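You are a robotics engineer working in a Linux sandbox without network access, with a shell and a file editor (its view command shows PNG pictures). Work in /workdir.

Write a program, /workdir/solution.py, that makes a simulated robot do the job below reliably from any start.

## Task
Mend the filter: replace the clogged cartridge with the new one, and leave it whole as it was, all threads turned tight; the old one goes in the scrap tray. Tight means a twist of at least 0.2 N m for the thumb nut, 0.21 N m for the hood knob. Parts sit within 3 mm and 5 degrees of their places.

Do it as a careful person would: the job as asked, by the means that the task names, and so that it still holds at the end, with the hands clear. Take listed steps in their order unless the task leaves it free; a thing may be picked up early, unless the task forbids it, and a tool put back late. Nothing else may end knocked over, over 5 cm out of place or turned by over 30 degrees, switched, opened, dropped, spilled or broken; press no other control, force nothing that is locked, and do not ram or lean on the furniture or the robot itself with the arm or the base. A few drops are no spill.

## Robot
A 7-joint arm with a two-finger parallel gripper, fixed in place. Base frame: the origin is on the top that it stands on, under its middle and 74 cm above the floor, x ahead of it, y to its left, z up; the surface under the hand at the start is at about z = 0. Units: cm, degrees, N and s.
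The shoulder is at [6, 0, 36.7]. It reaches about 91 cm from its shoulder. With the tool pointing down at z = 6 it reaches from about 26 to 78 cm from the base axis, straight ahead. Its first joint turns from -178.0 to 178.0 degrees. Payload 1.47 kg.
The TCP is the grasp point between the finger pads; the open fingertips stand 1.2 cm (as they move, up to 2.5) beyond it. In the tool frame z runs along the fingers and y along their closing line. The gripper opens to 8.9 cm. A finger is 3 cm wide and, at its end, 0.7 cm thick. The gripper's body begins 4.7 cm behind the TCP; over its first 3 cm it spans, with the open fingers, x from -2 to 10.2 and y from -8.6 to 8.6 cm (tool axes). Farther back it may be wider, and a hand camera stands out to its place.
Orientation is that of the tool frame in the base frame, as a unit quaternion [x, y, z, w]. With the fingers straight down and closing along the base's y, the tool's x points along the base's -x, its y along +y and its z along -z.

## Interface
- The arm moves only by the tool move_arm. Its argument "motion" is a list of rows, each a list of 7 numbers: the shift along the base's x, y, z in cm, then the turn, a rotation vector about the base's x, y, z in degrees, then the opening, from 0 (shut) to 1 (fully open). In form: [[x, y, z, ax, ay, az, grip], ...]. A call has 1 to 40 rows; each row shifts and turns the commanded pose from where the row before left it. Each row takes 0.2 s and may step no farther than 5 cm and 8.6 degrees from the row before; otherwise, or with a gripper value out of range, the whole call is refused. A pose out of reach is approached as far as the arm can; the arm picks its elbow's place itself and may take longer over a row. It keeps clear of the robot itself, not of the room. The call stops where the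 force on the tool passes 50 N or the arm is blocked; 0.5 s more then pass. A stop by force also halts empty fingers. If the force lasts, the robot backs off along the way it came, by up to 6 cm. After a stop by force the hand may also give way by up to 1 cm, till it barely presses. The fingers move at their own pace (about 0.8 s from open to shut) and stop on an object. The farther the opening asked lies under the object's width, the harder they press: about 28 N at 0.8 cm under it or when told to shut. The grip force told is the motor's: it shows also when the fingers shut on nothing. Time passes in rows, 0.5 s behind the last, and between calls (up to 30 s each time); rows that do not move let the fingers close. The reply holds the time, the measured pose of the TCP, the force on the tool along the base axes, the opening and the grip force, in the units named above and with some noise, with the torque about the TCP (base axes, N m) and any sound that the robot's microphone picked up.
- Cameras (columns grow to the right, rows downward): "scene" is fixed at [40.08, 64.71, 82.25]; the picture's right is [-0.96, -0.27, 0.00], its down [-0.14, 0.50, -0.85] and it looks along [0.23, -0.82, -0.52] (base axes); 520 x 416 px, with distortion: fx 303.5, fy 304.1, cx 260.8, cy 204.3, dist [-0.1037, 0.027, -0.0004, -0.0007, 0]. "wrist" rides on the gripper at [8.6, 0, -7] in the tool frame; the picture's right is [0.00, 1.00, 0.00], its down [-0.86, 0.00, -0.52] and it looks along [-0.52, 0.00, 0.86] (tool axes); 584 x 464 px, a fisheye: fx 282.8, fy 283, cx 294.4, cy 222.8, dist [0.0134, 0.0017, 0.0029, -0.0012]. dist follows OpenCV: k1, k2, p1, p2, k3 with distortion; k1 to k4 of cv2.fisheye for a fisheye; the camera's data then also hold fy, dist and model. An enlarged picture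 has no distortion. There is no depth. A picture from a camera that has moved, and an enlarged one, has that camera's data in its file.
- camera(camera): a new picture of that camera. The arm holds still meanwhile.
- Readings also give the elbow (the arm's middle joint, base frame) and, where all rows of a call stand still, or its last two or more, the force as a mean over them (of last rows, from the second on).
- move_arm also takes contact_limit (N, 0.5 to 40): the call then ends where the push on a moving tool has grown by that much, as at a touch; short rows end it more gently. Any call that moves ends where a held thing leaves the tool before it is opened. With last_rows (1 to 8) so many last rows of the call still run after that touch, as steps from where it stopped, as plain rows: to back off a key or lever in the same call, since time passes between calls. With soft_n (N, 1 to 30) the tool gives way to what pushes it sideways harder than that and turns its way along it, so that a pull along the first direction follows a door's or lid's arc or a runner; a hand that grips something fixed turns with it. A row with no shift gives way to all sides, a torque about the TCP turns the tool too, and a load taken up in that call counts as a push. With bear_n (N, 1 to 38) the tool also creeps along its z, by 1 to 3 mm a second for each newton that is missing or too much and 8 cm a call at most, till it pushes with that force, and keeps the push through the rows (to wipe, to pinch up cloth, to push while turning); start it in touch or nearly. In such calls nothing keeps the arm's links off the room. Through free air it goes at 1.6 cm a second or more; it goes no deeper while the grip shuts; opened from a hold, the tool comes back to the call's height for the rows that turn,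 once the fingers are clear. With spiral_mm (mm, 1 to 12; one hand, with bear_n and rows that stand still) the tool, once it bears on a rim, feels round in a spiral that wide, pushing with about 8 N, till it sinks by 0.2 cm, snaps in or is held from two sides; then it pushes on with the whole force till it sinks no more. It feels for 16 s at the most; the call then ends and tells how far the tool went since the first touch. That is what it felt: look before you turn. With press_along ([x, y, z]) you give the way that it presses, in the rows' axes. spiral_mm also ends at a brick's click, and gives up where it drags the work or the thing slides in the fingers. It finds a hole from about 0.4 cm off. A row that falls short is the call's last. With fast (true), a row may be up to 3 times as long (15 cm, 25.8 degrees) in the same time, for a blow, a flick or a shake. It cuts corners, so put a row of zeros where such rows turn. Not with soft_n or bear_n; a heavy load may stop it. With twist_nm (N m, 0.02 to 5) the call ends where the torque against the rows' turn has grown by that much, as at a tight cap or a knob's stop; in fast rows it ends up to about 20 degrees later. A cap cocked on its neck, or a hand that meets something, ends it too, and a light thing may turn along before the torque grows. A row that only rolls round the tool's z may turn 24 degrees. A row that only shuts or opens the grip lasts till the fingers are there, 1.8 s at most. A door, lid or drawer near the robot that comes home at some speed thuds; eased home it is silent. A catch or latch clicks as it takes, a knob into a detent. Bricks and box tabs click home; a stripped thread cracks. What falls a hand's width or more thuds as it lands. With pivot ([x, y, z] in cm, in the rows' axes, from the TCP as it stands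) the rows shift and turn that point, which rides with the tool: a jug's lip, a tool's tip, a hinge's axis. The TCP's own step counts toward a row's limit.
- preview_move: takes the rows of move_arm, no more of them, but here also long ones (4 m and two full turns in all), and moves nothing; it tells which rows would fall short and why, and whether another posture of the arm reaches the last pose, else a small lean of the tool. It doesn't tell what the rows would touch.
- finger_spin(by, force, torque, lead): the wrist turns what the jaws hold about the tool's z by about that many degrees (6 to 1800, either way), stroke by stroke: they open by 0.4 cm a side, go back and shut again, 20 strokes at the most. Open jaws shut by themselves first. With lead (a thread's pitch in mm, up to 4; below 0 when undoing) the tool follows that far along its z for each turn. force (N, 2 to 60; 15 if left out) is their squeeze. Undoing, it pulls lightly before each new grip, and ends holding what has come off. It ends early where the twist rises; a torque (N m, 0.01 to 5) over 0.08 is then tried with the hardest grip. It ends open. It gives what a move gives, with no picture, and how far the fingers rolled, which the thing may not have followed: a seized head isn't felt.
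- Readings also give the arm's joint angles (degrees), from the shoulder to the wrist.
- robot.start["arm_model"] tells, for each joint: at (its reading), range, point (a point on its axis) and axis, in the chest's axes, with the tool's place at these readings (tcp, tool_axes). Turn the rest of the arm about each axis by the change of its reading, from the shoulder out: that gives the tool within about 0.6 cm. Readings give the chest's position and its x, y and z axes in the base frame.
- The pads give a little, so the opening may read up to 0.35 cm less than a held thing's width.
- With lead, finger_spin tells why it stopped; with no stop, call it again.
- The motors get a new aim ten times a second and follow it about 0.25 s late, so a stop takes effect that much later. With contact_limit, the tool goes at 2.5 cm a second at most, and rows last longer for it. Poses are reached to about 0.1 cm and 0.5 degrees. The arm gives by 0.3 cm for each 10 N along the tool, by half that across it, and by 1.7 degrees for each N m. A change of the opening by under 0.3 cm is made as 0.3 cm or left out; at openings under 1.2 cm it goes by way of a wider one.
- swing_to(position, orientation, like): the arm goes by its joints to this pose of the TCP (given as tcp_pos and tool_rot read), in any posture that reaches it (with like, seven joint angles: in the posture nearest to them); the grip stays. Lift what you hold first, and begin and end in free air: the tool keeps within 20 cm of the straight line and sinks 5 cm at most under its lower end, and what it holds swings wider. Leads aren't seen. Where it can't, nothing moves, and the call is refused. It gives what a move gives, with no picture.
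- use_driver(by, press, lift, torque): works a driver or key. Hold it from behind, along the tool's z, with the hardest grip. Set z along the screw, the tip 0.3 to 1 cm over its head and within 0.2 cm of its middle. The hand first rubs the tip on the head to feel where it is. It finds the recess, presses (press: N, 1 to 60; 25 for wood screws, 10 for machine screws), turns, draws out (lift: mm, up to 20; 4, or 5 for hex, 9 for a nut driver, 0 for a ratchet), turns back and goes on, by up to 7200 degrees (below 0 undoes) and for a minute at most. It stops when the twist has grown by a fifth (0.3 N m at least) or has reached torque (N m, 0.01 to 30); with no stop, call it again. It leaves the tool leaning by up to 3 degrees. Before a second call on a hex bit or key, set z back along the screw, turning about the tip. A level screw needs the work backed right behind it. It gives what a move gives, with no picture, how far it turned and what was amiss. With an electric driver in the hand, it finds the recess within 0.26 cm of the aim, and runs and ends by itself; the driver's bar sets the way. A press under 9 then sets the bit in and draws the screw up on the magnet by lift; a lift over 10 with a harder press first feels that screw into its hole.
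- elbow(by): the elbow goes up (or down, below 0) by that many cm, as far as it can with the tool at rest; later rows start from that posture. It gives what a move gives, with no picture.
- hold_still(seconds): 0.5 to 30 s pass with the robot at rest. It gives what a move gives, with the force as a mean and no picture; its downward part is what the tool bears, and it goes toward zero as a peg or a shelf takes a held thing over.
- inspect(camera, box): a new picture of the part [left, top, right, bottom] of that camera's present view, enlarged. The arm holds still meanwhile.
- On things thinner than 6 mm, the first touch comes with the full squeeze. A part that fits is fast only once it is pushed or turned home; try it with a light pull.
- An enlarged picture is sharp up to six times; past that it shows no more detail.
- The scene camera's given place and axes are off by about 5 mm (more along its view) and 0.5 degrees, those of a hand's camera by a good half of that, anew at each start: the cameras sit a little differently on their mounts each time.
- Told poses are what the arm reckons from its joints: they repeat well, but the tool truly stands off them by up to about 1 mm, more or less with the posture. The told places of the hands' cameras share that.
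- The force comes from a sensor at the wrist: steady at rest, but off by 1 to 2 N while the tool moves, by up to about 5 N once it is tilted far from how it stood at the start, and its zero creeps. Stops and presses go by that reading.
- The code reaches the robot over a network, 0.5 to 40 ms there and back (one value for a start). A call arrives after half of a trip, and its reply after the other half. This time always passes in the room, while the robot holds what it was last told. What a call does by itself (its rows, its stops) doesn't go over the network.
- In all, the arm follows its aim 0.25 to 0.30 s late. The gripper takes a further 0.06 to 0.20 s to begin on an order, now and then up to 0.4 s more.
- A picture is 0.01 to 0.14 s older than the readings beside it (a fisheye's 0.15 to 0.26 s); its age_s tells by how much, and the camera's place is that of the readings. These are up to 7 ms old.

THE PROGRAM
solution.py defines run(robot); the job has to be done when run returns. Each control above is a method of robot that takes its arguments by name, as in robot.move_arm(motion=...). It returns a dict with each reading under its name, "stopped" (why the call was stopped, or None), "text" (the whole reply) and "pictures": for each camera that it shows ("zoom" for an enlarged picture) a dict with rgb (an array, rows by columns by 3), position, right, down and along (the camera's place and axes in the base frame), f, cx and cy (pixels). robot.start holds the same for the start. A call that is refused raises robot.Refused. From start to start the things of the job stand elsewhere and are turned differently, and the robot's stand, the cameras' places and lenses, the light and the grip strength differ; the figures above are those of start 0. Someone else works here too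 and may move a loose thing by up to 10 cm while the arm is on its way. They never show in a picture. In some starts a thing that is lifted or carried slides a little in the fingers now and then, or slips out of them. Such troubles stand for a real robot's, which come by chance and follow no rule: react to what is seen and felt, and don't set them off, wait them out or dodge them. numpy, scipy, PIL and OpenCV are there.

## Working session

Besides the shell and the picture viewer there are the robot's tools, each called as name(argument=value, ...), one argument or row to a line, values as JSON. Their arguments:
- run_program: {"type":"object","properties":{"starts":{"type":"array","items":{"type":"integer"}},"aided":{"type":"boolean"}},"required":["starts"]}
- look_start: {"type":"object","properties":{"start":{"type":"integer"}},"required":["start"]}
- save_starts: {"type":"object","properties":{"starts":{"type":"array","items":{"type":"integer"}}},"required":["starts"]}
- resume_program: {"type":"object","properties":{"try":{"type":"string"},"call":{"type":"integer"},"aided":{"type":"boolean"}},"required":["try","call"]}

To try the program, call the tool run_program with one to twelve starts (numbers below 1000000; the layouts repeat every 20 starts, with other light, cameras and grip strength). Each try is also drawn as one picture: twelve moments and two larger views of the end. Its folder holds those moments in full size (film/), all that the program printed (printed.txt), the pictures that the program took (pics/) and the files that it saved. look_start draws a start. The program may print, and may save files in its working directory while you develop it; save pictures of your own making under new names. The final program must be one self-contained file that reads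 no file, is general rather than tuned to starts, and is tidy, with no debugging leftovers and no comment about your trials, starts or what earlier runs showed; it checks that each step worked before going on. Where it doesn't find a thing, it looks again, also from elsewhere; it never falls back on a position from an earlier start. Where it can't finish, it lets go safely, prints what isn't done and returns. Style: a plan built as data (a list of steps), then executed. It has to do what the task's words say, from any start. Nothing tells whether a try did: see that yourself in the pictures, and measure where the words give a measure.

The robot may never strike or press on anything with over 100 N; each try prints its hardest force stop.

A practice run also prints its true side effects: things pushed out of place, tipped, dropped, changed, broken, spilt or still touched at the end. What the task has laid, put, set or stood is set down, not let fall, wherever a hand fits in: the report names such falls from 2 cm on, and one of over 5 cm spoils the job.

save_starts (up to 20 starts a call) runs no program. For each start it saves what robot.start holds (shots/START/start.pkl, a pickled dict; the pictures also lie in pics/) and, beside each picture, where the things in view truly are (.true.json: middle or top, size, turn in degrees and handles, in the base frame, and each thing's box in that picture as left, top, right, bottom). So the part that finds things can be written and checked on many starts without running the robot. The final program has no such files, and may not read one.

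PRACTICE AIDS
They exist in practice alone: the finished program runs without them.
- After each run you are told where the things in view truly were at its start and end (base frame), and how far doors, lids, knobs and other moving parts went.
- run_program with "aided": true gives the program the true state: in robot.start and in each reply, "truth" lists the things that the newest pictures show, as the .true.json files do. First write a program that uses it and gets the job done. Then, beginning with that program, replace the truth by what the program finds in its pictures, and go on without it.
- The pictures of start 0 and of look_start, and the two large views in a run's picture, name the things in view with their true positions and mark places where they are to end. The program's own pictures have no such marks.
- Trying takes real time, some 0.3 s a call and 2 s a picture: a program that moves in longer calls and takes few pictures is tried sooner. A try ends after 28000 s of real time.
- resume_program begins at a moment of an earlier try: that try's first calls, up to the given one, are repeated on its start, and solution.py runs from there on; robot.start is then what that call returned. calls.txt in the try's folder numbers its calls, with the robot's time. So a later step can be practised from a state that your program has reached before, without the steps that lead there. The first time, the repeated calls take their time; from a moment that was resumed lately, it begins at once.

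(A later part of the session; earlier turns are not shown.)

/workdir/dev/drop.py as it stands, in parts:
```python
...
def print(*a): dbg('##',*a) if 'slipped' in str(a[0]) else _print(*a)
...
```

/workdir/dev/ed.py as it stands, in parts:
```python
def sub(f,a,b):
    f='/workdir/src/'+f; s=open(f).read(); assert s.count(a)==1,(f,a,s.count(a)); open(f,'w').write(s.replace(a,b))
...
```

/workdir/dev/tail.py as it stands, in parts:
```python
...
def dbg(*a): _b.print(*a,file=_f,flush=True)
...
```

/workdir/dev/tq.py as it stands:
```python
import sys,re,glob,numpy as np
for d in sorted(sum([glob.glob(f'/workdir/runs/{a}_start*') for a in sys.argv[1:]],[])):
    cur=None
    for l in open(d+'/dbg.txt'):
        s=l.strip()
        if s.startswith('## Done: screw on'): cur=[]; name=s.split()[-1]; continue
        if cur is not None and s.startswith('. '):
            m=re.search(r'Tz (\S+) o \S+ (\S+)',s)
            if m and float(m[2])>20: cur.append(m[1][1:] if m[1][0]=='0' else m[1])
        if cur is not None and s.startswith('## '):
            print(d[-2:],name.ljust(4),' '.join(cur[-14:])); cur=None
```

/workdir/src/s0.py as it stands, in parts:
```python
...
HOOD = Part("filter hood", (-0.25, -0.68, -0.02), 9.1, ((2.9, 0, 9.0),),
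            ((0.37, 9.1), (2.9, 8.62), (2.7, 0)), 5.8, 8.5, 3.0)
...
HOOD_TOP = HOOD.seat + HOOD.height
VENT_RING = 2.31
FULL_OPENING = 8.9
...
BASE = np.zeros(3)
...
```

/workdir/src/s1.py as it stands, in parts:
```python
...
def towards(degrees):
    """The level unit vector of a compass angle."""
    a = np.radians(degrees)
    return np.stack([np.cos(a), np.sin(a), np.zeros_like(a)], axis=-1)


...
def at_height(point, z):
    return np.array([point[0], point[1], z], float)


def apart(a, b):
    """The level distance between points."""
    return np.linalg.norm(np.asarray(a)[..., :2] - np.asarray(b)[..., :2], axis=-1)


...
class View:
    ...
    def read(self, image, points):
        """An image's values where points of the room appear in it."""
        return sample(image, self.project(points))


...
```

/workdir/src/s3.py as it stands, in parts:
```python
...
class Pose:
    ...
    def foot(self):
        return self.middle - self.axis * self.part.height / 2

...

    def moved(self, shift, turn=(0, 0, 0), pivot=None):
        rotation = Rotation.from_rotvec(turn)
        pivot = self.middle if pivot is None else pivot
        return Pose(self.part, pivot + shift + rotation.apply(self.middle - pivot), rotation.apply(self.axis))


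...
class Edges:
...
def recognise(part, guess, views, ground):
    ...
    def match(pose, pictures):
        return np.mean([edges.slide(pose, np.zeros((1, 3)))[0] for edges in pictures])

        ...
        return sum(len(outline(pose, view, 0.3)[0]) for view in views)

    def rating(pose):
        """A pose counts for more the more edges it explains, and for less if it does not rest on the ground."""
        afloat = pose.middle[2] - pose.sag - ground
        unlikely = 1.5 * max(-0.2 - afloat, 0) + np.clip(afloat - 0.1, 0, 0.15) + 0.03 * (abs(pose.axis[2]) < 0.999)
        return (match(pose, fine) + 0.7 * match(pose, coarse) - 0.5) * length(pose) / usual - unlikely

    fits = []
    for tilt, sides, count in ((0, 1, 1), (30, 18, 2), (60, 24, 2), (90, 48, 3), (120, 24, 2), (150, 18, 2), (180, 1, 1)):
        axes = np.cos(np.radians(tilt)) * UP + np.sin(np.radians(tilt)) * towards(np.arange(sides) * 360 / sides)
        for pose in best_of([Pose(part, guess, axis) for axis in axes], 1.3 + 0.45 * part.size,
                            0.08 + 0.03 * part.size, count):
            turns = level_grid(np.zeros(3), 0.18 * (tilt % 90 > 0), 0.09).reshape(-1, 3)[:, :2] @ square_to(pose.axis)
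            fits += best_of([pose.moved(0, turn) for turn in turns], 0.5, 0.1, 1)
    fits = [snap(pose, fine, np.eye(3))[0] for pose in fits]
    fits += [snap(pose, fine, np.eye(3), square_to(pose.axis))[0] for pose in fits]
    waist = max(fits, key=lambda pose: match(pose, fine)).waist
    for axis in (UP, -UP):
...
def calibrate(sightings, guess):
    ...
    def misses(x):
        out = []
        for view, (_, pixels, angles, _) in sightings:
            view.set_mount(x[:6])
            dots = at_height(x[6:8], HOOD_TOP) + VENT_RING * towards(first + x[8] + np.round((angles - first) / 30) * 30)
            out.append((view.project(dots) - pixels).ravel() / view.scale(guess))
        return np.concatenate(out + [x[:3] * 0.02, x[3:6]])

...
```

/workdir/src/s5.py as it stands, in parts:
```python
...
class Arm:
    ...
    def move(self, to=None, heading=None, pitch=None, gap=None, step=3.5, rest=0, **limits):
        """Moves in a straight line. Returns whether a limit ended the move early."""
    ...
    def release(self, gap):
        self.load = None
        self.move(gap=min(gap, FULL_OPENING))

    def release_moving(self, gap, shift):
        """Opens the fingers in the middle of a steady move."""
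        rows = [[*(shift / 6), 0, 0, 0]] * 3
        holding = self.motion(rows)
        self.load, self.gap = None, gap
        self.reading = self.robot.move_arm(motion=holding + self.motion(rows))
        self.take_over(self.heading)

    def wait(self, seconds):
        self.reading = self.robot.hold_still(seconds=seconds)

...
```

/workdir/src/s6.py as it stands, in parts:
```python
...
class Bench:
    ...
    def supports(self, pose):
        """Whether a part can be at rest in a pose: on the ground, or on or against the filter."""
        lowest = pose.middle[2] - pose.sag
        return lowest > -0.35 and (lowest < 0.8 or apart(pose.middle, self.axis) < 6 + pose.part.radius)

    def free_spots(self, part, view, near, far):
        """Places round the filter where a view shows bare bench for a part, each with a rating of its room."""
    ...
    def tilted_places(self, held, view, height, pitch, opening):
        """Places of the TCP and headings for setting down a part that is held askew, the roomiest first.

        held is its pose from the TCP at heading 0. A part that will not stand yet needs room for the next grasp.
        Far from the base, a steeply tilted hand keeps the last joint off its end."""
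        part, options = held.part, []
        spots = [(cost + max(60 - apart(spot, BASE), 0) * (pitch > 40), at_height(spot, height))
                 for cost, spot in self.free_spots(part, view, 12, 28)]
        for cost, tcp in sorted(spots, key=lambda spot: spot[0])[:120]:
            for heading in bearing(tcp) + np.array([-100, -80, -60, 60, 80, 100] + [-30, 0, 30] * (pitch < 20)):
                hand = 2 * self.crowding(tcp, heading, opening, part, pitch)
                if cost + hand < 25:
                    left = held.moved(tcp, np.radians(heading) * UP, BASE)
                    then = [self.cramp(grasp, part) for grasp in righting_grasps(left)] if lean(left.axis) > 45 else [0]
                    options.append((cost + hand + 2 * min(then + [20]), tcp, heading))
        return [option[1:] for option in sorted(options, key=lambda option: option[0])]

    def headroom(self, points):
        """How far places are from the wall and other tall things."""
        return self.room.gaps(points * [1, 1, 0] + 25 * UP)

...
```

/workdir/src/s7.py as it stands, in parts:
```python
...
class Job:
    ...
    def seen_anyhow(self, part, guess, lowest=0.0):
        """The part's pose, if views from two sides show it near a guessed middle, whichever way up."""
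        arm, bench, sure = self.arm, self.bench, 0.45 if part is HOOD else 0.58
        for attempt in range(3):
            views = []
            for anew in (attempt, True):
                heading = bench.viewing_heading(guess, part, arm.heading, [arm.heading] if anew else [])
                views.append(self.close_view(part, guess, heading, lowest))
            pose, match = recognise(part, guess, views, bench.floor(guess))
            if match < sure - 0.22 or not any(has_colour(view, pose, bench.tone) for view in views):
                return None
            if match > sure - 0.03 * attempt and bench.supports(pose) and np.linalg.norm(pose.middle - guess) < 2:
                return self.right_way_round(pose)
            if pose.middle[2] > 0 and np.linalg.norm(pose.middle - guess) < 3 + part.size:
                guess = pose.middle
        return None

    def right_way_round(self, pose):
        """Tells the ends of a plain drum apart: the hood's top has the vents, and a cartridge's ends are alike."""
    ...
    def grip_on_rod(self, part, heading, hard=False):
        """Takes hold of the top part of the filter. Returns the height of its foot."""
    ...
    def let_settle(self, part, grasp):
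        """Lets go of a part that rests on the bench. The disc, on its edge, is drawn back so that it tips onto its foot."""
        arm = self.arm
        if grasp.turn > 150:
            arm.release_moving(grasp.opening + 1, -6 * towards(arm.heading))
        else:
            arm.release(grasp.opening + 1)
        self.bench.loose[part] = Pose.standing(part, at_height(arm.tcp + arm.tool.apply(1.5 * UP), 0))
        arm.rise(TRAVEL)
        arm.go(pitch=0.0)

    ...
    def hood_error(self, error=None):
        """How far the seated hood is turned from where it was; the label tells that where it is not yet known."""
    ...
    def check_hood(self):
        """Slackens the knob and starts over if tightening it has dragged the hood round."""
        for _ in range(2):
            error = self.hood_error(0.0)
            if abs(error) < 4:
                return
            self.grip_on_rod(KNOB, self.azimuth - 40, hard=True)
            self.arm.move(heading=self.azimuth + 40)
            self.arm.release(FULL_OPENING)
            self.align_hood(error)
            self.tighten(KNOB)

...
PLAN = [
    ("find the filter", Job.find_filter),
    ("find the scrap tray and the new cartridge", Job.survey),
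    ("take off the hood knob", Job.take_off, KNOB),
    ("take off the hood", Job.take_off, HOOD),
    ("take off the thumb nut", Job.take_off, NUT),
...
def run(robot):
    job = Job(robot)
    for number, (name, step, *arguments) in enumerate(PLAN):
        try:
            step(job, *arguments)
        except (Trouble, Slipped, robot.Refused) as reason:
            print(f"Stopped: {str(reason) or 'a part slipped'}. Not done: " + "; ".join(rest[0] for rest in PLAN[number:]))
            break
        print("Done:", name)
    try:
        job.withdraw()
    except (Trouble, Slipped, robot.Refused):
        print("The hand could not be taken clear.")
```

```bash
cd /workdir; cp -r src dev/src_v4; cat dev/ed.py; python3 - <<'E'
exec(open('dev/ed.py').read())
sub('s7.py','''        """Lets go of a part that rests on the bench. The disc, on its edge, is drawn back so that it tips onto its foot."""
        arm = self.arm
        if grasp.turn > 150:
            arm.release_moving(grasp.opening + 1, -6 * towards(arm.heading))
        else:
            arm.release(grasp.opening + 1)
''','''        """Lets a part come to rest between the fingers. The disc is drawn off its edge, to tip onto its foot."""
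        arm = self.arm
        if grasp.turn > 150:
            arm.release_moving(grasp.opening + 1, -6 * towards(arm.heading))
        else:
            arm.release(grasp.width + 0.5)
            arm.wait(1.5)
            arm.release(grasp.opening + 1)
''')
sub('s7.py','''        arm, bench, sure = self.arm, self.bench, 0.45 if part is HOOD else 0.58
        for attempt in range(3):''','''        arm, bench, before = self.arm, self.bench, None
        sure = 0.45 if part is HOOD else 0.58
        for attempt in range(3):''')
sub('s7.py','''            if match > sure - 0.03 * attempt and bench.supports(pose) and np.linalg.norm(pose.middle - guess) < 2:
                return self.right_way_round(pose)
''','''            needed = sure - (0.14 if before and pose.same_as(before) else 0.03 * attempt)
            if match > needed and bench.supports(pose) and np.linalg.norm(pose.middle - guess) < 2:
                return self.right_way_round(pose)
            before = pose
''')
sub('s3.py','''    def moved(self, shift''','''    def same_as(self, other):
        return np.linalg.norm(self.middle - other.middle) < 0.25 and self.axis @ other.axis > 0.98

    def moved(self, shift''')
sub('s6.py','''        spots = [(cost + max(60 - apart(spot, BASE), 0) * (pitch > 40), at_height(spot, height))
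                 for cost, spot in self.free_spots(part, view, 12, 28)]
''','''        spots = [(cost + max(60 - apart(spot, BASE), 0) * (pitch > 40) + 2 * max(10 - self.headroom(spot[None])[0], 0),
                  at_height(spot, height)) for cost, spot in self.free_spots(part, view, 12, 28)]
''')
E
awk 'length>120{print FILENAME": "FNR": "length}' src/*.py; grep -n "ok\|FAILED\|@@" runs/035/*60*/dbg.txt | grep "@@" | head -20; ls runs/035
```

```text
def sub(f,a,b):
    f='/workdir/src/'+f; s=open(f).read(); assert s.count(a)==1,(f,a,s.count(a)); open(f,'w').write(s.replace(a,b))
def between(f,a,b,new):
    f='/workdir/src/'+f; s=open(f).read(); assert s.count(a)==1,(f,a,s.count(a)); i=s.index(a); j=s.index(b,i) if b else len(s); open(f,'w').write(s[:i]+new+s[j:])
src/s3.py: 191: 122
src/s3.py: 273: 121
src/s7.py: 646: 123grep: runs/035/*60*/dbg.txt: No such file or directory
ls: cannot access 'runs/035': No such file or directory
```

```bash
cd /workdir; ls -d runs/03[3-5]* | head -40; cat dev/rs.py
```

```text
runs/033_start32
runs/033_start33
runs/033_start34
runs/033_start35
runs/033_start36
runs/033_start37
runs/033_start38
runs/033_start39
runs/034_start24
runs/034_start27
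runs/034_start52
runs/034_start53
runs/034_start54
runs/034_start55
runs/034_start56
runs/034_start57
runs/034_start58
runs/034_start59
runs/035_start32
runs/035_start35
runs/035_start37
runs/035_start53
runs/035_start58
runs/035_start59
runs/035_start60
runs/035_start61
runs/035_start62
runs/035_start63
import sys,re,glob,numpy as np
N={'d knob':'hood knob','mb nut':'thumb nut','p disc':'clamp disc','r hood':'filter hood','tridge':'new cartridge'}
S={}
for d in sorted(sum([glob.glob(f'/workdir/runs/{a}_start*') for a in sys.argv[1:]],[])):
    L=[l.strip() for l in open(d+'/dbg.txt')]; T={}
    for i,l in enumerate(L):
        m=re.match(r'TRUTH (.*?) \[(.*?)\].*tilt (\S+)',l)
        if m: T[m[1]]=(np.array(eval(m[2])),float(m[3]))
        m=re.match(r'= recognise \((.{6})@\[(.*?)\] lean (\d+)/(\S+), (\S+)\)',l)
        if m and N[m[1]] in T:
            foot=np.array(m[2].split(),float); a,b=np.radians([float(m[3]),float(m[4])]); h={'d knob':1.9,'r hood':9.1,'tridge':5.5}.get(m[1],1.4)
            mid=foot+h/2*np.array([np.sin(a)*np.cos(b),np.sin(a)*np.sin(b),np.cos(a)])
            t,tilt=T[N[m[1]]]; err=np.linalg.norm(mid-t); col=any(x=='= has_colour True' for x in L[i+1:i+3])
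            kind='true' if err<0.7 else 'near' if err<3.5 else 'false'
            S.setdefault((m[1],kind,col if float(m[5])>0.36 else None),[]).append((float(m[5]),d[-11:-8]+d[-2:],int(tilt)))
for k in sorted(S,key=str):
    v=sorted(S[k])
    if k[1]=='true': print(k,len(v),'lowest',[(x[0],x[2]) for x in v[:10]])
    elif k[2]: print(k,len(v),'highest',[x[:2] for x in v[-6:]])
```

```bash
cd /workdir; cat > dev/rs2.py <<'E'
import sys,re,glob,numpy as np
N={'d knob':'hood knob','mb nut':'thumb nut','p disc':'clamp disc','r hood':'filter hood','tridge':'new cartridge'}
for d in sorted(sum([glob.glob(f'/workdir/runs/{a}_start*') for a in sys.argv[1:]],[])):
    L=[l.strip() for l in open(d+'/dbg.txt')]; T={}; prev=None
    for i,l in enumerate(L):
        if l.startswith('> seen_anyhow'): prev=None
        m=re.match(r'TRUTH (.*?) \[(.*?)\].*tilt (\S+)',l)
        if m: T[m[1]]=(np.array(eval(m[2])),float(m[3]))
        m=re.match(r'= recognise \((.{6})@\[(.*?)\] lean (\d+)/(\S+), (\S+)\)',l)
        if m and N[m[1]] in T:
            foot=np.array(m[2].split(),float); a,b=np.radians([float(m[3]),float(m[4])]); h={'d knob':1.9,'r hood':9.1,'tridge':5.5}.get(m[1],1.4)
            ax=np.array([np.sin(a)*np.cos(b),np.sin(a)*np.sin(b),np.cos(a)]); mid=foot+h/2*ax
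            t,tilt=T[N[m[1]]]; err=np.linalg.norm(mid-t)
            if prev is not None and np.linalg.norm(prev[0]-mid)<0.25 and prev[1]@ax>0.98:
                print(d[-11:],m[1],'err %.1f'%err,'lean',m[3],'true',tilt,'match',prev[2],m[5])
            prev=(mid,ax,m[5])
E
python3 dev/rs2.py 033 034 035
```

```text
033_start32 r hood err 0.2 lean 91 true 90.0 match 0.71 0.65
033_start33 p disc err 0.2 lean 0 true 0.0 match 0.80 0.79
033_start34 d knob err 0.2 lean 1 true 0.0 match 0.84 0.76
033_start35 p disc err 41.2 lean 73 true 0.0 match 0.41 0.41
033_start39 d knob err 0.2 lean 180 true 180.0 match 0.78 0.77
034_start52 p disc err 0.2 lean 0 true 0.0 match 0.77 0.78
034_start52 r hood err 0.2 lean 90 true 90.0 match 0.70 0.65
034_start53 p disc err 0.0 lean 0 true 0.0 match 0.80 0.79
034_start53 d knob err 0.1 lean 1 true 0.0 match 0.80 0.75
034_start54 r hood err 9.3 lean 90 true 0.0 match 0.56 0.64
034_start56 tridge err 0.2 lean 90 true 90.0 match 0.80 0.80
034_start56 r hood err 0.1 lean 90 true 90.0 match 0.68 0.62
034_start58 r hood err 0.3 lean 89 true 90.0 match 0.71 0.81
034_start59 mb nut err 0.3 lean 180 true 180.0 match 0.83 0.87
034_start59 mb nut err 0.4 lean 180 true 180.0 match 0.85 0.87
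034_start59 mb nut err 0.4 lean 180 true 180.0 match 0.87 0.91
035_start32 d knob err 0.2 lean 1 true 0.0 match 0.78 0.73
035_start35 d knob err 0.1 lean 91 true 90.0 match 0.56 0.55
035_start35 d knob err 0.2 lean 90 true 90.0 match 0.55 0.57
035_start35 r hood err 0.2 lean 90 true 90.0 match 0.63 0.62
035_start37 p disc err 0.2 lean 1 true 0.0 match 0.83 0.85
035_start59 d knob err 12.1 lean 71 true 90.0 match 0.46 0.42
035_start59 d knob err 0.1 lean 90 true 90.0 match 0.62 0.60
035_start60 mb nut err 0.8 lean 88 true 90.0 match 0.46 0.45
035_start60 p disc err 0.2 lean 1 true 0.0 match 0.77 0.82
035_start60 d knob err 0.3 lean 28 true 38.0 match 0.44 0.46
035_start60 d knob err 0.0 lean 89 true 90.0 match 0.57 0.56
035_start60 d knob err 0.1 lean 89 true 90.0 match 0.57 0.59
035_start60 d knob err 0.1 lean 90 true 90.0 match 0.56 0.57
035_start60 d knob err 0.1 lean 90 true 90.0 match 0.53 0.56
035_start60 d knob err 0.1 lean 90 true 90.0 match 0.54 0.55
035_start60 d knob err 0.1 lean 90 true 90.0 match 0.55 0.59
035_start60 r hood err 0.1 lean 91 true 90.0 match 0.54 0.72
035_start61 d knob err 29.4 lean 69 true 90.0 match 0.46 0.41
035_start61 r hood err 0.1 lean 91 true 90.0 match 0.70 0.79
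035_start62 mb nut err 0.1 lean 91 true 90.0 match 0.69 0.71
035_start62 mb nut err 0.3 lean 91 true 90.0 match 0.56 0.61
035_start62 tridge err 0.1 lean 90 true 90.0 match 0.87 0.81
035_start63 d knob err 0.2 lean 90 true 90.0 match 0.45 0.50
035_start63 d knob err 0.2 lean 90 true 90.0 match 0.50 0.51
```

```bash
cd /workdir; python3 - <<'E'
exec(open('dev/ed.py').read())
sub('s3.py','''    fits = []
    for tilt, sides, count in ((0, 1, 1), (30, 18, 2), (60, 24, 2), (90, 48, 3), (120, 24, 2), (150, 18, 2), (180, 1, 1)):
''','''    fits = []
    for tilt, sides, count in zip(range(0, 181, 30), (1, 18, 24, 48, 24, 18, 1), (1, 2, 2, 3, 2, 2, 1)):
''')
sub('s3.py','''            dots = at_height(x[6:8], HOOD_TOP) + VENT_RING * towards(first + x[8] + np.round((angles - first) / 30) * 30)
''','''            around = first + x[8] + np.round((angles - first) / 30) * 30
            dots = at_height(x[6:8], HOOD_TOP) + VENT_RING * towards(around)
''')
sub('s7.py','''            print(f"Stopped: {str(reason) or 'a part slipped'}. Not done: " + "; ".join(rest[0] for rest in PLAN[number:]))
''','''            left = "; ".join(entry[0] for entry in PLAN[number:])
            print(f"Stopped: {str(reason) or 'a part slipped'}. Not done: {left}.")
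''')
E
cat > dev/force_hood.py <<'E'

# ======== dev: leave the hood turned, to exercise check_hood
def _skew(job):
    job.grip_on_rod(HOOD, job.azimuth); job.arm.move(heading=job.azimuth-8); job.arm.release(FULL_OPENING)
PLAN.insert([p[0] for p in PLAN].index("screw on the hood knob"),("skew",_skew))
E
dev/mk.sh dev/tail.py dev/force_hood.py; awk 'length>120{print FILENAME": "FNR": "length}' src/*.py
```

```text
(no output)
```

run_program(
  starts=[45,46],
  aided=true,
)

```text
start 45: the program ran to its end; ended at 1101 s after 730 calls; force stops 0; side effects: none; picture: runs/036_start45/film.png
truly, at the start (base frame, cm): new cartridge middle [60.2, -17.0, 2.8], turned 104.0 degrees; filter hood middle [46.0, -12.0, 7.6], turned -180.0 degrees; hood knob middle [46.0, -12.0, 13.1], turned -180.0 degrees; scrap top [29.5, -10.5, 0.4], turned -180.0 degrees; scrap tray middle [29.5, -10.5, 1.5], turned -180.0 degrees
truly, at the end (base frame, cm): filter hood middle [46.0, -12.0, 7.6], turned 180.0 degrees; hood knob middle [46.0, -12.0, 13.1], turned 50.0 degrees; clogged cartridge middle [29.1, -10.3, 3.2], turned -175.0 degrees; scrap top [29.5, -10.5, 0.4], turned 180.0 degrees; scrap tray middle [29.5, -10.5, 1.5], turned 180.0 degrees
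The filter hood slipped out of the fingers; looking for it.

start 46: the program ran to its end; ended at 1008 s after 679 calls; force stops 0; side effects: none; picture: runs/036_start46/film.png
truly, at the start (base frame, cm): new cartridge middle [64.0, -16.3, 2.8], turned -172.0 degrees; filter hood middle [46.0, -17.0, 7.6], turned 180.0 degrees; hood knob middle [46.0, -17.0, 13.1], turned 180.0 degrees; scrap top [29.5, -15.5, 0.4], turned 180.0 degrees; scrap tray middle [29.5, -15.5, 1.5], turned 180.0 degrees
truly, at the end (base frame, cm): filter hood middle [46.0, -17.0, 7.6], turned 180.0 degrees; hood knob middle [46.0, -17.0, 13.1], turned -3.0 degrees; clogged cartridge middle [29.3, -15.1, 3.2], turned -177.0 degrees; scrap top [29.5, -15.5, 0.4], turned 180.0 degrees; scrap tray middle [29.5, -15.5, 1.5], turned 180.0 degrees; leaflet middle [26.7, -48.2, 13.3], turned 169.0 degrees
```

```bash
cd /workdir; for s in 45 46; do echo == $s; grep -n "check_hood\|hood_error\|align_hood\|> tighten\|##" runs/036_start$s/dbg.txt | tail -32 | cut -c1-150; done; python3 dev/tq.py 036
```

```text
== 45
39:## Done: find the filter
77:## Done: find the scrap tray and the new cartridge
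191:## Done: take off the hood knob
240:## Done: take off the hood
364:## Done: take off the thumb nut
413:## Done: take off the clamp disc
473:## Done: put the clogged cartridge in the scrap tray
519:## Done: put on the new cartridge
567:## Done: put on the clamp disc
759:## Done: screw on the thumb nut
796:## Done: tighten the thumb nut
819:## The filter hood slipped out of the fingers; looking for it.
903:## Done: put on the hood
904:> hood_error None
921:< hood_error 6.70
941:> hood_error 0.00
945:< hood_error -0.18
946:## Done: turn the hood as it was
963:## Done: skew
1056:## Done: screw on the hood knob
1086:## Done: tighten the hood knob
1087:> hood_error 0.00
1091:< hood_error -13.66
1110:> align_hood -13.66
1111:  > hood_error -13.66
1115:  < hood_error -13.45
1134:  > hood_error 0.00
1139:  < hood_error -0.40
1140:> tighten hood knob
1189:> hood_error 0.00
1193:< hood_error -0.13
1194:## Done: see that the hood has stayed in place
== 46
41:## Done: find the filter
82:## Done: find the scrap tray and the new cartridge
199:## Done: take off the hood knob
249:## Done: take off the hood
371:## Done: take off the thumb nut
424:## Done: take off the clamp disc
480:## Done: put the clogged cartridge in the scrap tray
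528:## Done: put on the new cartridge
647:## Done: put on the clamp disc
747:## Done: screw on the thumb nut
775:## Done: tighten the thumb nut
825:## Done: put on the hood
826:> hood_error None
840:< hood_error 0.39
841:## Done: turn the hood as it was
860:## Done: skew
959:## Done: screw on the hood knob
986:## Done: tighten the hood knob
987:> hood_error 0.00
991:< hood_error -7.26
1010:> align_hood -7.26
1011:  > hood_error -7.26
1015:  < hood_error -7.36
1034:  > hood_error 0.00
1038:  < hood_error -0.40
1039:> tighten hood knob
1085:> hood_error 0.00
1089:< hood_error -0.30
1090:## Done: see that the hood has stayed in place
45 nut  .13 .18 .3 .24 .22 .17 .15 .12 .06 .15 .27 .25 .32 .29
45 knob .03 .12 .12 .19 .12 .2 .28 .31 .33 .33
46 nut  -0.04 .12 .07 .15 .21 .3 .24 .37 .35
46 knob .0 .18 .17 .21 .17 .26 .34 .25 .34 .42
```

View /workdir/runs/036_start45/film.png

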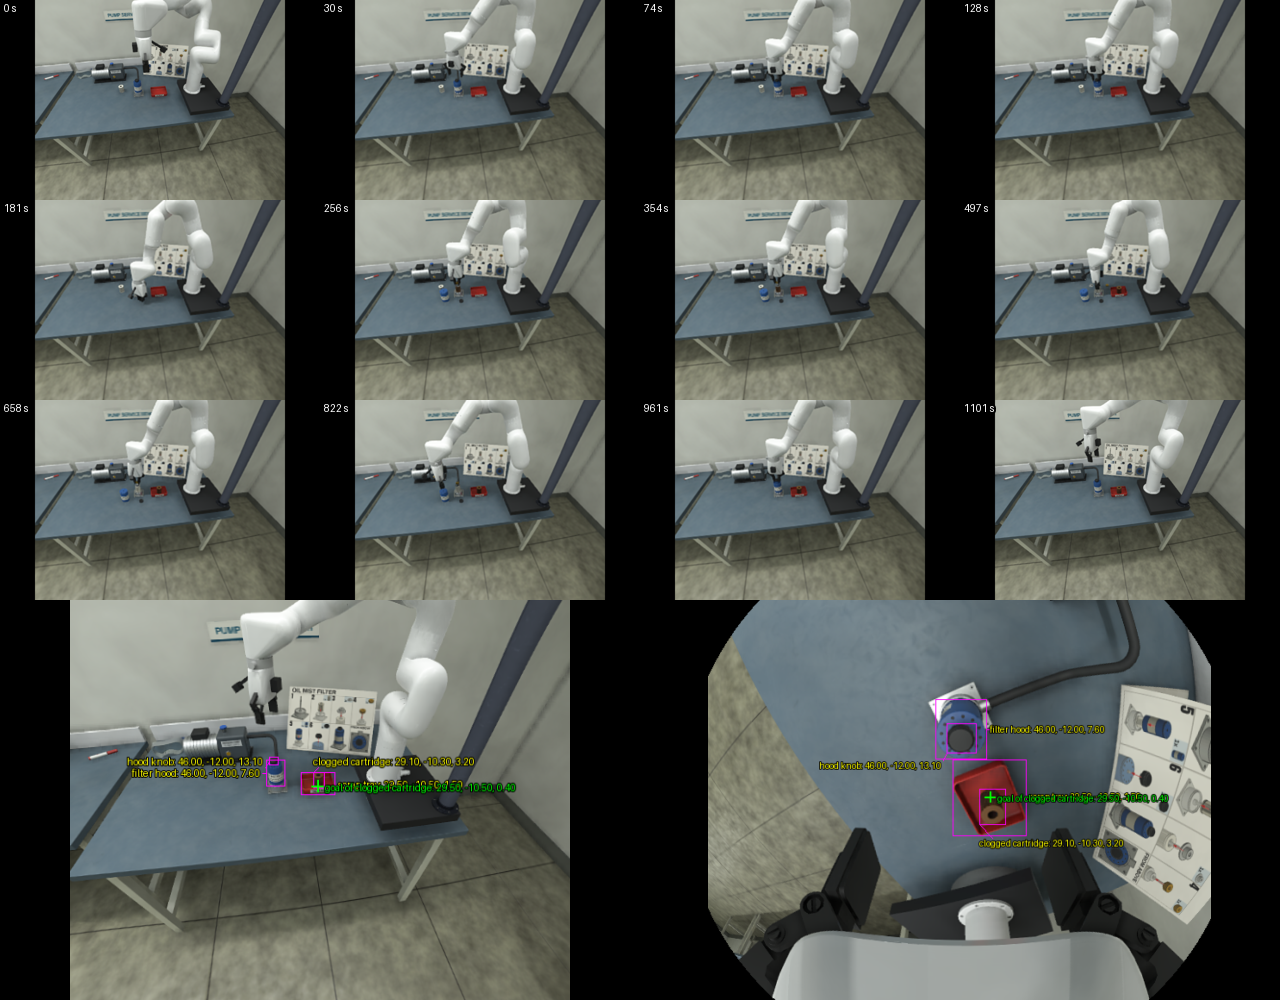

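```bash
cd /workdir; sed -n 735,797p runs/036_start45/dbg.txt | cut -c1-170; python3 dev/tq.py 032
```

```text
  . 445 t705 [45.99, -11.99, 12.8] h75 p-0.2 F [-2.3, 0.3, -0.9] Tz 0.02 o 2.52 18.2 
  . 446 t708 [46.0, -11.98, 12.73] h-105 p0.0 F [-4.4, 0.3, -0.6] Tz 0.03 o 2.52 18.1 twist_nm=0.12 
  . 447 t709 [46.01, -11.98, 12.74] h-105 p-0.1 F [-0.1, -0.2, -0.9] Tz 0.01 o 3.64 0.0 
  . 448 t711 [46.05, -11.94, 12.73] h76 p-0.2 F [-0.3, 0.2, -1.2] Tz 0.0 o 3.64 0.1 
  . 449 t712 [45.99, -12.03, 12.73] h75 p-0.2 F [-2.6, 0.7, 0.5] Tz 0.01 o 2.52 18.6 
  . 450 t714 [46.0, -11.95, 12.66] h-105 p-0.2 F [-3.2, 2.3, 0.4] Tz 0.03 o 2.52 18.6 twist_nm=0.12 
  . 451 t716 [46.01, -11.95, 12.66] h-105 p-0.2 F [-0.2, 0.0, -0.7] Tz 0.0 o 3.64 0.1 
  . 452 t718 [46.04, -12.0, 12.73] h76 p-0.2 F [-0.3, -0.4, -0.5] Tz 0.0 o 3.64 0.0 
  . 453 t719 [46.01, -12.01, 12.71] h75 p-0.2 F [-3.1, 0.2, 1.0] Tz 0.02 o 2.52 18.1 
  . 454 t721 [46.01, -11.98, 12.64] h-105 p-0.2 F [-3.8, 0.8, 0.4] Tz 0.03 o 2.52 17.9 twist_nm=0.12 
  . 455 t722 [46.08, -12.02, 12.62] h-105 p-0.2 F [-0.3, 0.4, -0.8] Tz 0.0 o 3.56 0.0 
  . 456 t724 [46.07, -11.98, 12.64] h75 p-0.1 F [0.1, 0.1, -1.0] Tz 0.0 o 3.56 0.0 
  . 457 t726 [46.03, -11.99, 12.63] h75 p-0.0 F [-2.7, 1.1, 0.7] Tz -0.01 o 2.52 18.3 
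  . 458 t728 [46.01, -12.01, 12.53] h-105 p-0.1 F [-0.4, 0.3, -0.6] Tz -0.03 o 2.52 17.8 twist_nm=0.12 stopped in row 8: the torque grew by the amount as
< screw_on True
. 459 t729 [46.03, -12.01, 12.53] h-105 p-0.1 F [0.0, -0.2, -0.4] Tz 0.0 o 4.24 0.1 
> seen_on_rod thumb nut
  . 460 t731 [45.98, -12.06, 18.3] h-105 p-0.1 F [-0.1, 0.3, -0.6] Tz 0.0 o 8.88 0.0 
  . 461 t732 [46.1, -11.98, 18.28] h-105 p-0.1 F [-0.5, -0.1, -0.9] Tz 0.0 o 8.88 0.2 
  . 462 inspect
     TRUTH thumb nut [46.0, -12.0, 10.6] yaw 89.0 tilt 0
  = fit_shifted (mb nut@[ 46.05 -12.02   9.85] lean 0/0, 0.84, 88)
  = has_colour True
< seen_on_rod mb nut@[ 46.03 -12.13  10.04] lean 0/0
## Done: screw on the thumb nut
> grip_on_rod thumb nut 65.38
  . 463 t733 [46.05, -11.96, 21.02] h-105 p-0.1 F [-0.5, -0.3, -1.1] Tz 0.0 o 8.88 0.1 
  . 464 t735 [46.1, -11.95, 21.01] h65 p-0.1 F [-0.2, -0.3, -1.2] Tz 0.01 o 8.88 0.2 
  . 465 t737 [46.13, -11.97, 18.28] h65 p-0.1 F [-0.3, 0.2, -0.8] Tz 0.01 o 8.88 0.0 contact_limit=6 
  . 466 t738 [46.13, -11.98, 18.31] h65 p-0.1 F [-0.2, 0.2, -0.7] Tz 0.01 o 8.88 0.1 
  . 467 t739 [46.02, -11.96, 18.29] h65 p-0.1 F [0.0, 0.0, -0.5] Tz 0.01 o 8.88 0.2 
  > seen_on_rod thumb nut
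    . 468 t740 [46.02, -11.96, 18.28] h65 p-0.1 F [-0.5, 0.0, -0.6] Tz 0.01 o 8.88 0.1 
    . 469 t742 [46.01, -12.06, 18.3] h65 p-0.1 F [-0.1, -0.2, -0.5] Tz 0.0 o 8.88 0.1 
    . 470 inspect
    = fit_shifted (mb nut@[ 46.05 -12.02   9.8 ] lean 0/0, 0.83, 88)
    = has_colour True
  < seen_on_rod mb nut@[ 46.08 -11.97   9.88] lean 0/0
  > reach_for thumb nut grasp [ 46.  -12.   12.7] h65 w2.6 p0 turn0 True
    . 471 t744 [46.01, -12.06, 18.3] h65 p-0.1 F [-0.4, 0.2, -0.7] Tz 0.01 o 3.76 0.1 
    . 472 t746 [46.06, -12.11, 12.67] h65 p-0.1 F [-0.3, -0.2, -0.7] Tz 0.0 o 3.76 0.1 contact_limit=5 
    . 473 t748 [45.96, -12.07, 12.62] h65 p-0.1 F [-3.0, 1.0, 0.2] Tz 0.02 o 2.56 28.4 
  < reach_for True
< grip_on_rod 9.90
. 474 t748 [45.96, -12.07, 12.62] h63 p-0.1 F [-3.4, 0.0, 0.4] Tz 0.12 o 2.56 27.3 
. 475 t749 [45.96, -12.06, 12.62] h60 p-0.2 F [-4.0, 1.0, 1.0] Tz 0.13 o 2.56 28.0 
. 476 t750 [45.95, -12.06, 12.62] h57 p-0.2 F [-3.9, 1.0, 1.0] Tz 0.18 o 2.56 27.6 
. 477 t751 [45.95, -12.06, 12.62] h54 p-0.4 F [-3.3, 0.9, 1.0] Tz 0.3 o 2.56 27.9 
. 478 t752 [45.98, -12.02, 12.62] h51 p-0.4 F [-2.5, 1.0, 0.5] Tz 0.24 o 2.6 28.3 
. 479 t752 [46.03, -11.99, 12.63] h48 p-0.4 F [-3.2, 1.3, 0.1] Tz 0.22 o 2.6 28.1 
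. 480 t753 [46.02, -12.01, 12.63] h45 p-0.2 F [-2.4, 1.9, -0.8] Tz 0.17 o 2.6 28.4 
. 481 t754 [46.02, -12.0, 12.63] h42 p0.0 F [-2.9, 1.3, -0.4] Tz 0.15 o 2.6 27.9 
. 482 t755 [46.01, -12.02, 12.63] h39 p-0.1 F [-3.9, 2.1, -0.2] Tz 0.12 o 2.56 27.8 
. 483 t755 [46.05, -11.99, 12.63] h36 p0.1 F [-3.8, 2.5, -0.4] Tz 0.06 o 2.56 27.7 
. 484 t756 [46.0, -12.02, 12.63] h33 p-0.0 F [-3.2, 2.3, -0.5] Tz 0.15 o 2.52 28.1 
. 485 t757 [46.05, -11.99, 12.63] h30 p-0.0 F [-3.3, 2.1, -0.9] Tz 0.27 o 2.52 28.1 
. 486 t758 [46.03, -11.99, 12.63] h27 p-0.3 F [-2.5, 1.8, -1.0] Tz 0.25 o 2.52 27.5 
. 487 t758 [46.05, -11.99, 12.63] h24 p-0.3 F [-4.4, 2.6, -0.6] Tz 0.32 o 2.56 27.7 
. 488 t759 [46.04, -11.99, 12.63] h21 p-0.1 F [-2.3, 2.9, -0.9] Tz 0.29 o 2.56 27.9 
. 489 t760 [46.09, -12.08, 12.62] h21 p-0.1 F [-0.4, -0.3, -1.3] Tz 0.0 o 4.16 0.1 
. 490 t762 [45.98, -12.06, 21.03] h21 p0.1 F [0.0, 0.3, -0.7] Tz 0.0 o 4.16 0.2 
## Done: tighten the thumb nut
> fetch filter hood 30.38
40 nut  .01 .14 .13 .23 .28 .26 .18 .15 .14 .11 .12 .23 .33 .33
40 knob .01 .08 .13 .13 .12 .14 .18 .29 .25 .37 .35 .4
41 nut  .02 .21 .23 .36 .34 .27
41 knob .14 .11 .16 .23 .19 .28 .25 .26 .23 .07 .24 .36 .35 .4
42 nut  -0.04 .13 .17 .16 .15 .13 .05 .15 .22 .24 .27 .27 .31
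42 knob -0.07 .27 .21 .25 .34 .33
43 nut  -0.03 .15 .17 .18 .14 .09 .1 .17 .21 .26 .29 .32
43 knob -0.03 .17 .23 .18 .31 .33 .26 .38
44 nut  .0 .13 .16 .15 .13 .08 .11 .19 .25 .24 .33 .32 .31
44 knob .0 .12 .13 .18 .17 .25 .2 .23 .21 .2 .13 .33 .37 .4
45 nut  -0.04 .18 .26 .29 .41 .45
45 knob .02 .11 .12 .14 .17 .26 .21 .32 .2 .4 .43
46 nut  .16 .12 .2 .27 .2 .16 .17 .1 .05 .16 .25 .29 .29 .35
46 knob .02 .1 .11 .14 .13 .2 .18 .19 .21 .37 .39 .35
47 nut  .13 .15 .14 .24 .2 .1 .16 .06 .14 .25 .2 .34 .4 .33
47 knob .03 .16 .16 .19 .18 .31 .36 .4
48 nut  -0.04 .13 .13 .14 .09 .09 .13 .17 .22 .24 .31 .28 .19 .27
48 knob -0.03 .14 .11 .11 .21 .17 .24 .29 .39 .39
49 nut  .15 .25 .25 .37 .33 .24 .25 .19 .15 .13 .09 .02 .19 .27
49 knob .01 .11 .15 .09 .12 .18 .21 .26 .37 .33 .35
50 nut  .06 .16 .13 .08 .21 .33 .35 .33
50 knob .01 .12 .15 .15 .21 .25 .34 .25 .31 .4 .42
51 nut  .16 .17 .2 .27 .21 .2 .15 .12 .08 .09 .23 .28 .4 .29
51 knob .0 .11 .12 .17 .19 .2 .25 .22 .26 .34 .29 .38
```

```bash
cd /workdir; python3 - <<'E'
exec(open('dev/ed.py').read())
sub('s7.py','''            error = self.hood_error(0.0)
            if abs(error) < 4:''','''            error = self.hood_error()
            if abs(error) < 4:''')
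E
dev/mk.sh; python3 - <<'E'
import ast,re,collections
src=open('/workdir/solution.py').read(); t=ast.parse(src)
names=[n.name for n in ast.walk(t) if isinstance(n,(ast.FunctionDef,ast.ClassDef))]
names+=[x.id for n in t.body if isinstance(n,ast.Assign) for tg in n.targets for x in ast.walk(tg) if isinstance(x,ast.Name)]
for n in set(names):
    if len(re.findall(r'\b'+n+r'\b',src))<2: print('unused',n)
for f in ast.walk(t):
    if isinstance(f,ast.FunctionDef):
        st={x.id for x in ast.walk(f) if isinstance(x,ast.Name) and isinstance(x.ctx,ast.Store)}|{a.arg for a in f.args.args}
        ld={x.id for x in ast.walk(f) if isinstance(x,ast.Name) and isinstance(x.ctx,ast.Load)}
        u=st-ld-{'_','self'}
        if u: print(f.name,u)
E
dev/mk.sh dev/tail.py
```

```text
unused run
```

run_program(
  starts=[64,65,66,67,68,69,70,71,72,73,74,75],
  aided=true,
)

```text
start 64: the program ran to its end; ended at 863 s after 578 calls; force stops 0; side effects: none; picture: runs/037_start64/film.png
truly, at the start (base frame, cm): new cartridge middle [37.4, -43.1, 2.8], turned -167.0 degrees; filter hood middle [43.1, -33.2, 7.6], turned -45.0 degrees; hood knob middle [43.1, -33.2, 13.1], turned -45.0 degrees; scrap top [53.7, -46.0, 0.4], turned -45.0 degrees
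truly, at the end (base frame, cm): filter hood middle [43.1, -33.2, 7.6], turned -45.0 degrees; hood knob middle [43.1, -33.2, 13.1], turned 169.0 degrees; clogged cartridge middle [54.1, -46.1, 3.2], turned -54.0 degrees; scrap top [53.7, -46.0, 0.4], turned -45.0 degrees; scrap tray middle [53.7, -46.0, 1.5], turned -45.0 degrees; leaflet middle [78.6, -42.4, 13.3], turned -44.0 degrees

start 65: the program ran to its end; ended at 998 s after 674 calls; force stops 0; side effects: none; picture: runs/037_start65/film.png
truly, at the start (base frame, cm): new cartridge middle [60.2, -17.0, 2.8], turned 104.0 degrees; filter hood middle [46.0, -12.0, 7.6], turned 180.0 degrees; hood knob middle [46.0, -12.0, 13.1], turned 180.0 degrees; scrap top [29.5, -10.5, 0.4], turned 180.0 degrees; leaflet middle [18.1, -43.9, 13.3], turned 163.0 degrees; scrap tray middle [29.5, -10.5, 1.5], turned 180.0 degrees
truly, at the end (base frame, cm): filter hood middle [46.0, -12.0, 7.6], turned -180.0 degrees; hood knob middle [46.0, -12.0, 13.1], turned 62.0 degrees; clogged cartridge middle [29.3, -10.2, 3.2], turned -164.0 degrees; scrap top [29.5, -10.5, 0.4], turned 180.0 degrees; scrap tray middle [29.5, -10.5, 1.5], turned 180.0 degrees

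start 66: the program ran to its end; ended at 901 s after 589 calls; force stops 0; side effects: none; picture: runs/037_start66/film.png
truly, at the start (base frame, cm): new cartridge middle [64.0, -16.3, 2.8], turned -172.0 degrees; filter hood middle [46.0, -17.0, 7.6], turned 180.0 degrees; hood knob middle [46.0, -17.0, 13.1], turned 180.0 degrees; scrap top [29.5, -15.5, 0.4], turned 180.0 degrees; leaflet middle [26.7, -48.2, 13.3], turned 169.0 degrees; scrap tray middle [29.5, -15.5, 1.5], turned 180.0 degrees
truly, at the end (base frame, cm): filter hood middle [46.0, -17.0, 7.6], turned -180.0 degrees; hood knob middle [46.0, -17.0, 13.1], turned -20.0 degrees; clogged cartridge middle [29.3, -15.3, 3.2], turned 177.0 degrees; scrap top [29.5, -15.5, 0.4], turned 180.0 degrees; scrap tray middle [29.5, -15.5, 1.5], turned 180.0 degrees; leaflet middle [26.7, -48.2, 13.3], turned 169.0 degrees

start 67: the program ran to its end; ended at 872 s after 581 calls; force stops 0; side effects: none; picture: runs/037_start67/film.png
truly, at the start (base frame, cm): new cartridge middle [52.0, 7.3, 2.8], turned -42.0 degrees; filter hood middle [51.0, -12.0, 7.6], turned 180.0 degrees; hood knob middle [51.0, -12.0, 13.1], turned 180.0 degrees; scrap top [34.5, -10.5, 0.4], turned 180.0 degrees
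truly, at the end (base frame, cm): filter hood middle [51.0, -12.0, 7.6], turned 180.0 degrees; hood knob middle [51.0, -12.0, 13.1], turned 79.0 degrees; clogged cartridge middle [34.1, -10.3, 3.2], turned 178.0 degrees; scrap top [34.5, -10.5, 0.4], turned 180.0 degrees; scrap tray middle [34.5, -10.5, 1.5], turned 180.0 degrees; leaflet middle [21.4, -33.9, 13.3], turned -163.0 degrees

start 68: the program ran to its end; ended at 862 s after 571 calls; force stops 0; side effects: none; picture: runs/037_start68/film.png
truly, at the start (base frame, cm): new cartridge middle [41.9, 5.5, 2.8], turned -76.0 degrees; filter hood middle [51.0, -7.0, 7.6], turned 180.0 degrees; hood knob middle [51.0, -7.0, 13.1], turned 180.0 degrees; scrap top [34.5, -5.5, 0.4], turned 180.0 degrees; scrap tray middle [34.5, -5.5, 1.5], turned 180.0 degrees; leaflet middle [25.1, -31.9, 13.3], turned -174.0 degrees
truly, at the end (base frame, cm): filter hood middle [51.1, -7.0, 7.6], turned 180.0 degrees; hood knob middle [51.0, -7.0, 13.1], turned 70.0 degrees; clogged cartridge middle [34.2, -5.5, 3.2], turned -177.0 degrees; scrap top [34.5, -5.5, 0.4], turned 180.0 degrees; scrap tray middle [34.5, -5.5, 1.5], turned 180.0 degrees; leaflet middle [25.1, -31.9, 13.3], turned -174.0 degrees

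start 69: the program ran to its end; ended at 964 s after 623 calls; force stops 0; side effects: none; picture: runs/037_start69/film.png
truly, at the start (base frame, cm): new cartridge middle [55.8, -9.0, 2.8], turned 162.0 degrees; filter hood middle [46.0, -12.0, 7.6], turned 180.0 degrees; hood knob middle [46.0, -12.0, 13.1], turned 180.0 degrees; scrap top [29.5, -10.5, 0.4], turned 180.0 degrees
truly, at the end (base frame, cm): filter hood middle [46.0, -12.1, 7.6], turned -178.0 degrees; hood knob middle [46.0, -12.0, 13.1], turned 56.0 degrees; clogged cartridge middle [29.2, -10.2, 3.2], turned -178.0 degrees; scrap top [29.5, -10.5, 0.4], turned 180.0 degrees; scrap tray middle [29.5, -10.5, 1.5], turned 180.0 degrees

start 70: the program ran to its end; ended at 842 s after 561 calls; force stops 0; side effects: none; picture: runs/037_start70/film.png
truly, at the start (base frame, cm): new cartridge middle [59.3, -21.5, 2.8], turned 29.0 degrees; filter hood middle [46.0, -17.0, 7.6], turned 180.0 degrees; hood knob middle [46.0, -17.0, 13.1], turned 180.0 degrees; scrap top [29.5, -15.5, 0.4], turned 180.0 degrees; leaflet middle [22.2, -46.0, 13.3], turned -165.0 degrees
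truly, at the end (base frame, cm): filter hood middle [46.0, -17.0, 7.6], turned -180.0 degrees; hood knob middle [46.0, -17.0, 13.1], turned 59.0 degrees; clogged cartridge middle [29.2, -15.3, 3.2], turned -177.0 degrees; scrap top [29.5, -15.5, 0.4], turned 180.0 degrees; scrap tray middle [29.5, -15.5, 1.5], turned 180.0 degrees; leaflet middle [22.2, -46.0, 13.3], turned -165.0 degrees

start 71: the program ran to its end; ended at 876 s after 572 calls; force stops 0; side effects: none; picture: runs/037_start71/film.png
truly, at the start (base frame, cm): new cartridge middle [63.8, -21.0, 2.8], turned -167.0 degrees; filter hood middle [46.0, -17.0, 7.6], turned 180.0 degrees; hood knob middle [46.0, -17.0, 13.1], turned 180.0 degrees; scrap top [29.5, -15.5, 0.4], turned 180.0 degrees; leaflet middle [14.8, -39.4, 13.3], turned 168.0 degrees; scrap tray middle [29.5, -15.5, 1.5], turned 180.0 degrees
truly, at the end (base frame, cm): filter hood middle [46.0, -17.1, 7.6], turned -180.0 degrees; hood knob middle [46.0, -17.0, 13.1], turned 65.0 degrees; clogged cartridge middle [29.3, -15.6, 3.2], turned 178.0 degrees; scrap top [29.5, -15.5, 0.4], turned 180.0 degrees; scrap tray middle [29.5, -15.5, 1.5], turned 180.0 degrees; leaflet middle [14.8, -39.4, 13.3], turned 168.0 degrees

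start 72: the program ran to its end; ended at 888 s after 590 calls; force stops 0; side effects: none; picture: runs/037_start72/film.png
truly, at the start (base frame, cm): new cartridge middle [75.4, 11.6, 2.8], turned 16.0 degrees; filter hood middle [56.0, -2.0, 7.6], turned 180.0 degrees; hood knob middle [56.0, -2.0, 13.1], turned 180.0 degrees; scrap top [39.5, -0.5, 0.4], turned 180.0 degrees; scrap tray middle [39.5, -0.5, 1.5], turned 180.0 degrees; leaflet middle [28.1, -29.3, 13.3], turned 168.0 degrees
truly, at the end (base frame, cm): filter hood middle [56.0, -2.0, 7.6], turned 180.0 degrees; hood knob middle [56.0, -2.0, 13.1], turned 74.0 degrees; clogged cartridge middle [39.1, -0.3, 3.2], turned -175.0 degrees; scrap top [39.5, -0.5, 0.4], turned 180.0 degrees; scrap tray middle [39.5, -0.5, 1.5], turned 180.0 degrees

start 73: the program ran to its end; ended at 903 s after 580 calls; force stops 0; side effects: none; picture: runs/037_start73/film.png
truly, at the start (base frame, cm): new cartridge middle [62.4, -5.4, 2.8], turned 96.0 degrees; filter hood middle [51.0, 3.0, 7.6], turned 180.0 degrees; hood knob middle [51.0, 3.0, 13.1], turned 180.0 degrees; scrap top [34.5, 4.5, 0.4], turned 180.0 degrees; scrap tray middle [34.5, 4.5, 1.5], turned 180.0 degrees
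truly, at the end (base frame, cm): filter hood middle [51.0, 2.9, 7.6], turned 179.0 degrees; hood knob middle [51.0, 3.0, 13.1], turned -82.0 degrees; clogged cartridge middle [34.5, 4.8, 3.2], turned 179.0 degrees; scrap top [34.5, 4.5, 0.4], turned 180.0 degrees; scrap tray middle [34.5, 4.5, 1.5], turned 180.0 degrees; leaflet middle [25.2, -23.7, 13.3], turned -177.0 degrees

start 74: the program ran to its end; ended at 882 s after 577 calls; force stops 0; side effects: none; picture: runs/037_start74/film.png
truly, at the start (base frame, cm): new cartridge middle [56.1, -15.2, 2.8], turned -157.0 degrees; filter hood middle [46.0, -7.0, 7.6], turned 180.0 degrees; hood knob middle [46.0, -7.0, 13.1], turned 180.0 degrees; scrap top [29.5, -5.5, 0.4], turned 180.0 degrees; leaflet middle [24.4, -41.8, 13.3], turned -172.0 degrees; scrap tray middle [29.5, -5.5, 1.5], turned 180.0 degrees
truly, at the end (base frame, cm): filter hood middle [46.0, -7.0, 7.6], turned 180.0 degrees; hood knob middle [46.0, -7.0, 13.1], turned 62.0 degrees; clogged cartridge middle [29.1, -5.3, 3.2], turned -167.0 degrees; scrap top [29.5, -5.5, 0.4], turned 180.0 degrees; scrap tray middle [29.5, -5.5, 1.5], turned 180.0 degrees

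start 75: the program ran to its end; ended at 887 s after 572 calls; force stops 0; side effects: none; picture: runs/037_start75/film.png
truly, at the start (base frame, cm): new cartridge middle [69.3, 15.8, 2.8], turned 120.0 degrees; filter hood middle [56.0, -2.0, 7.6], turned 180.0 degrees; hood knob middle [56.0, -2.0, 13.1], turned 180.0 degrees; scrap top [39.5, -0.5, 0.4], turned 180.0 degrees; leaflet middle [32.7, -21.7, 13.3], turned 176.0 degrees; scrap tray middle [39.5, -0.5, 1.5], turned 180.0 degrees
truly, at the end (base frame, cm): filter hood middle [56.0, -2.0, 7.6], turned -180.0 degrees; hood knob middle [56.0, -2.0, 13.1], turned 61.0 degrees; clogged cartridge middle [39.3, -0.8, 3.2], turned 176.0 degrees; scrap top [39.5, -0.5, 0.4], turned 180.0 degrees; scrap tray middle [39.5, -0.5, 1.5], turned 180.0 degrees; leaflet middle [32.7, -21.7, 13.3], turned 176.0 degrees
```

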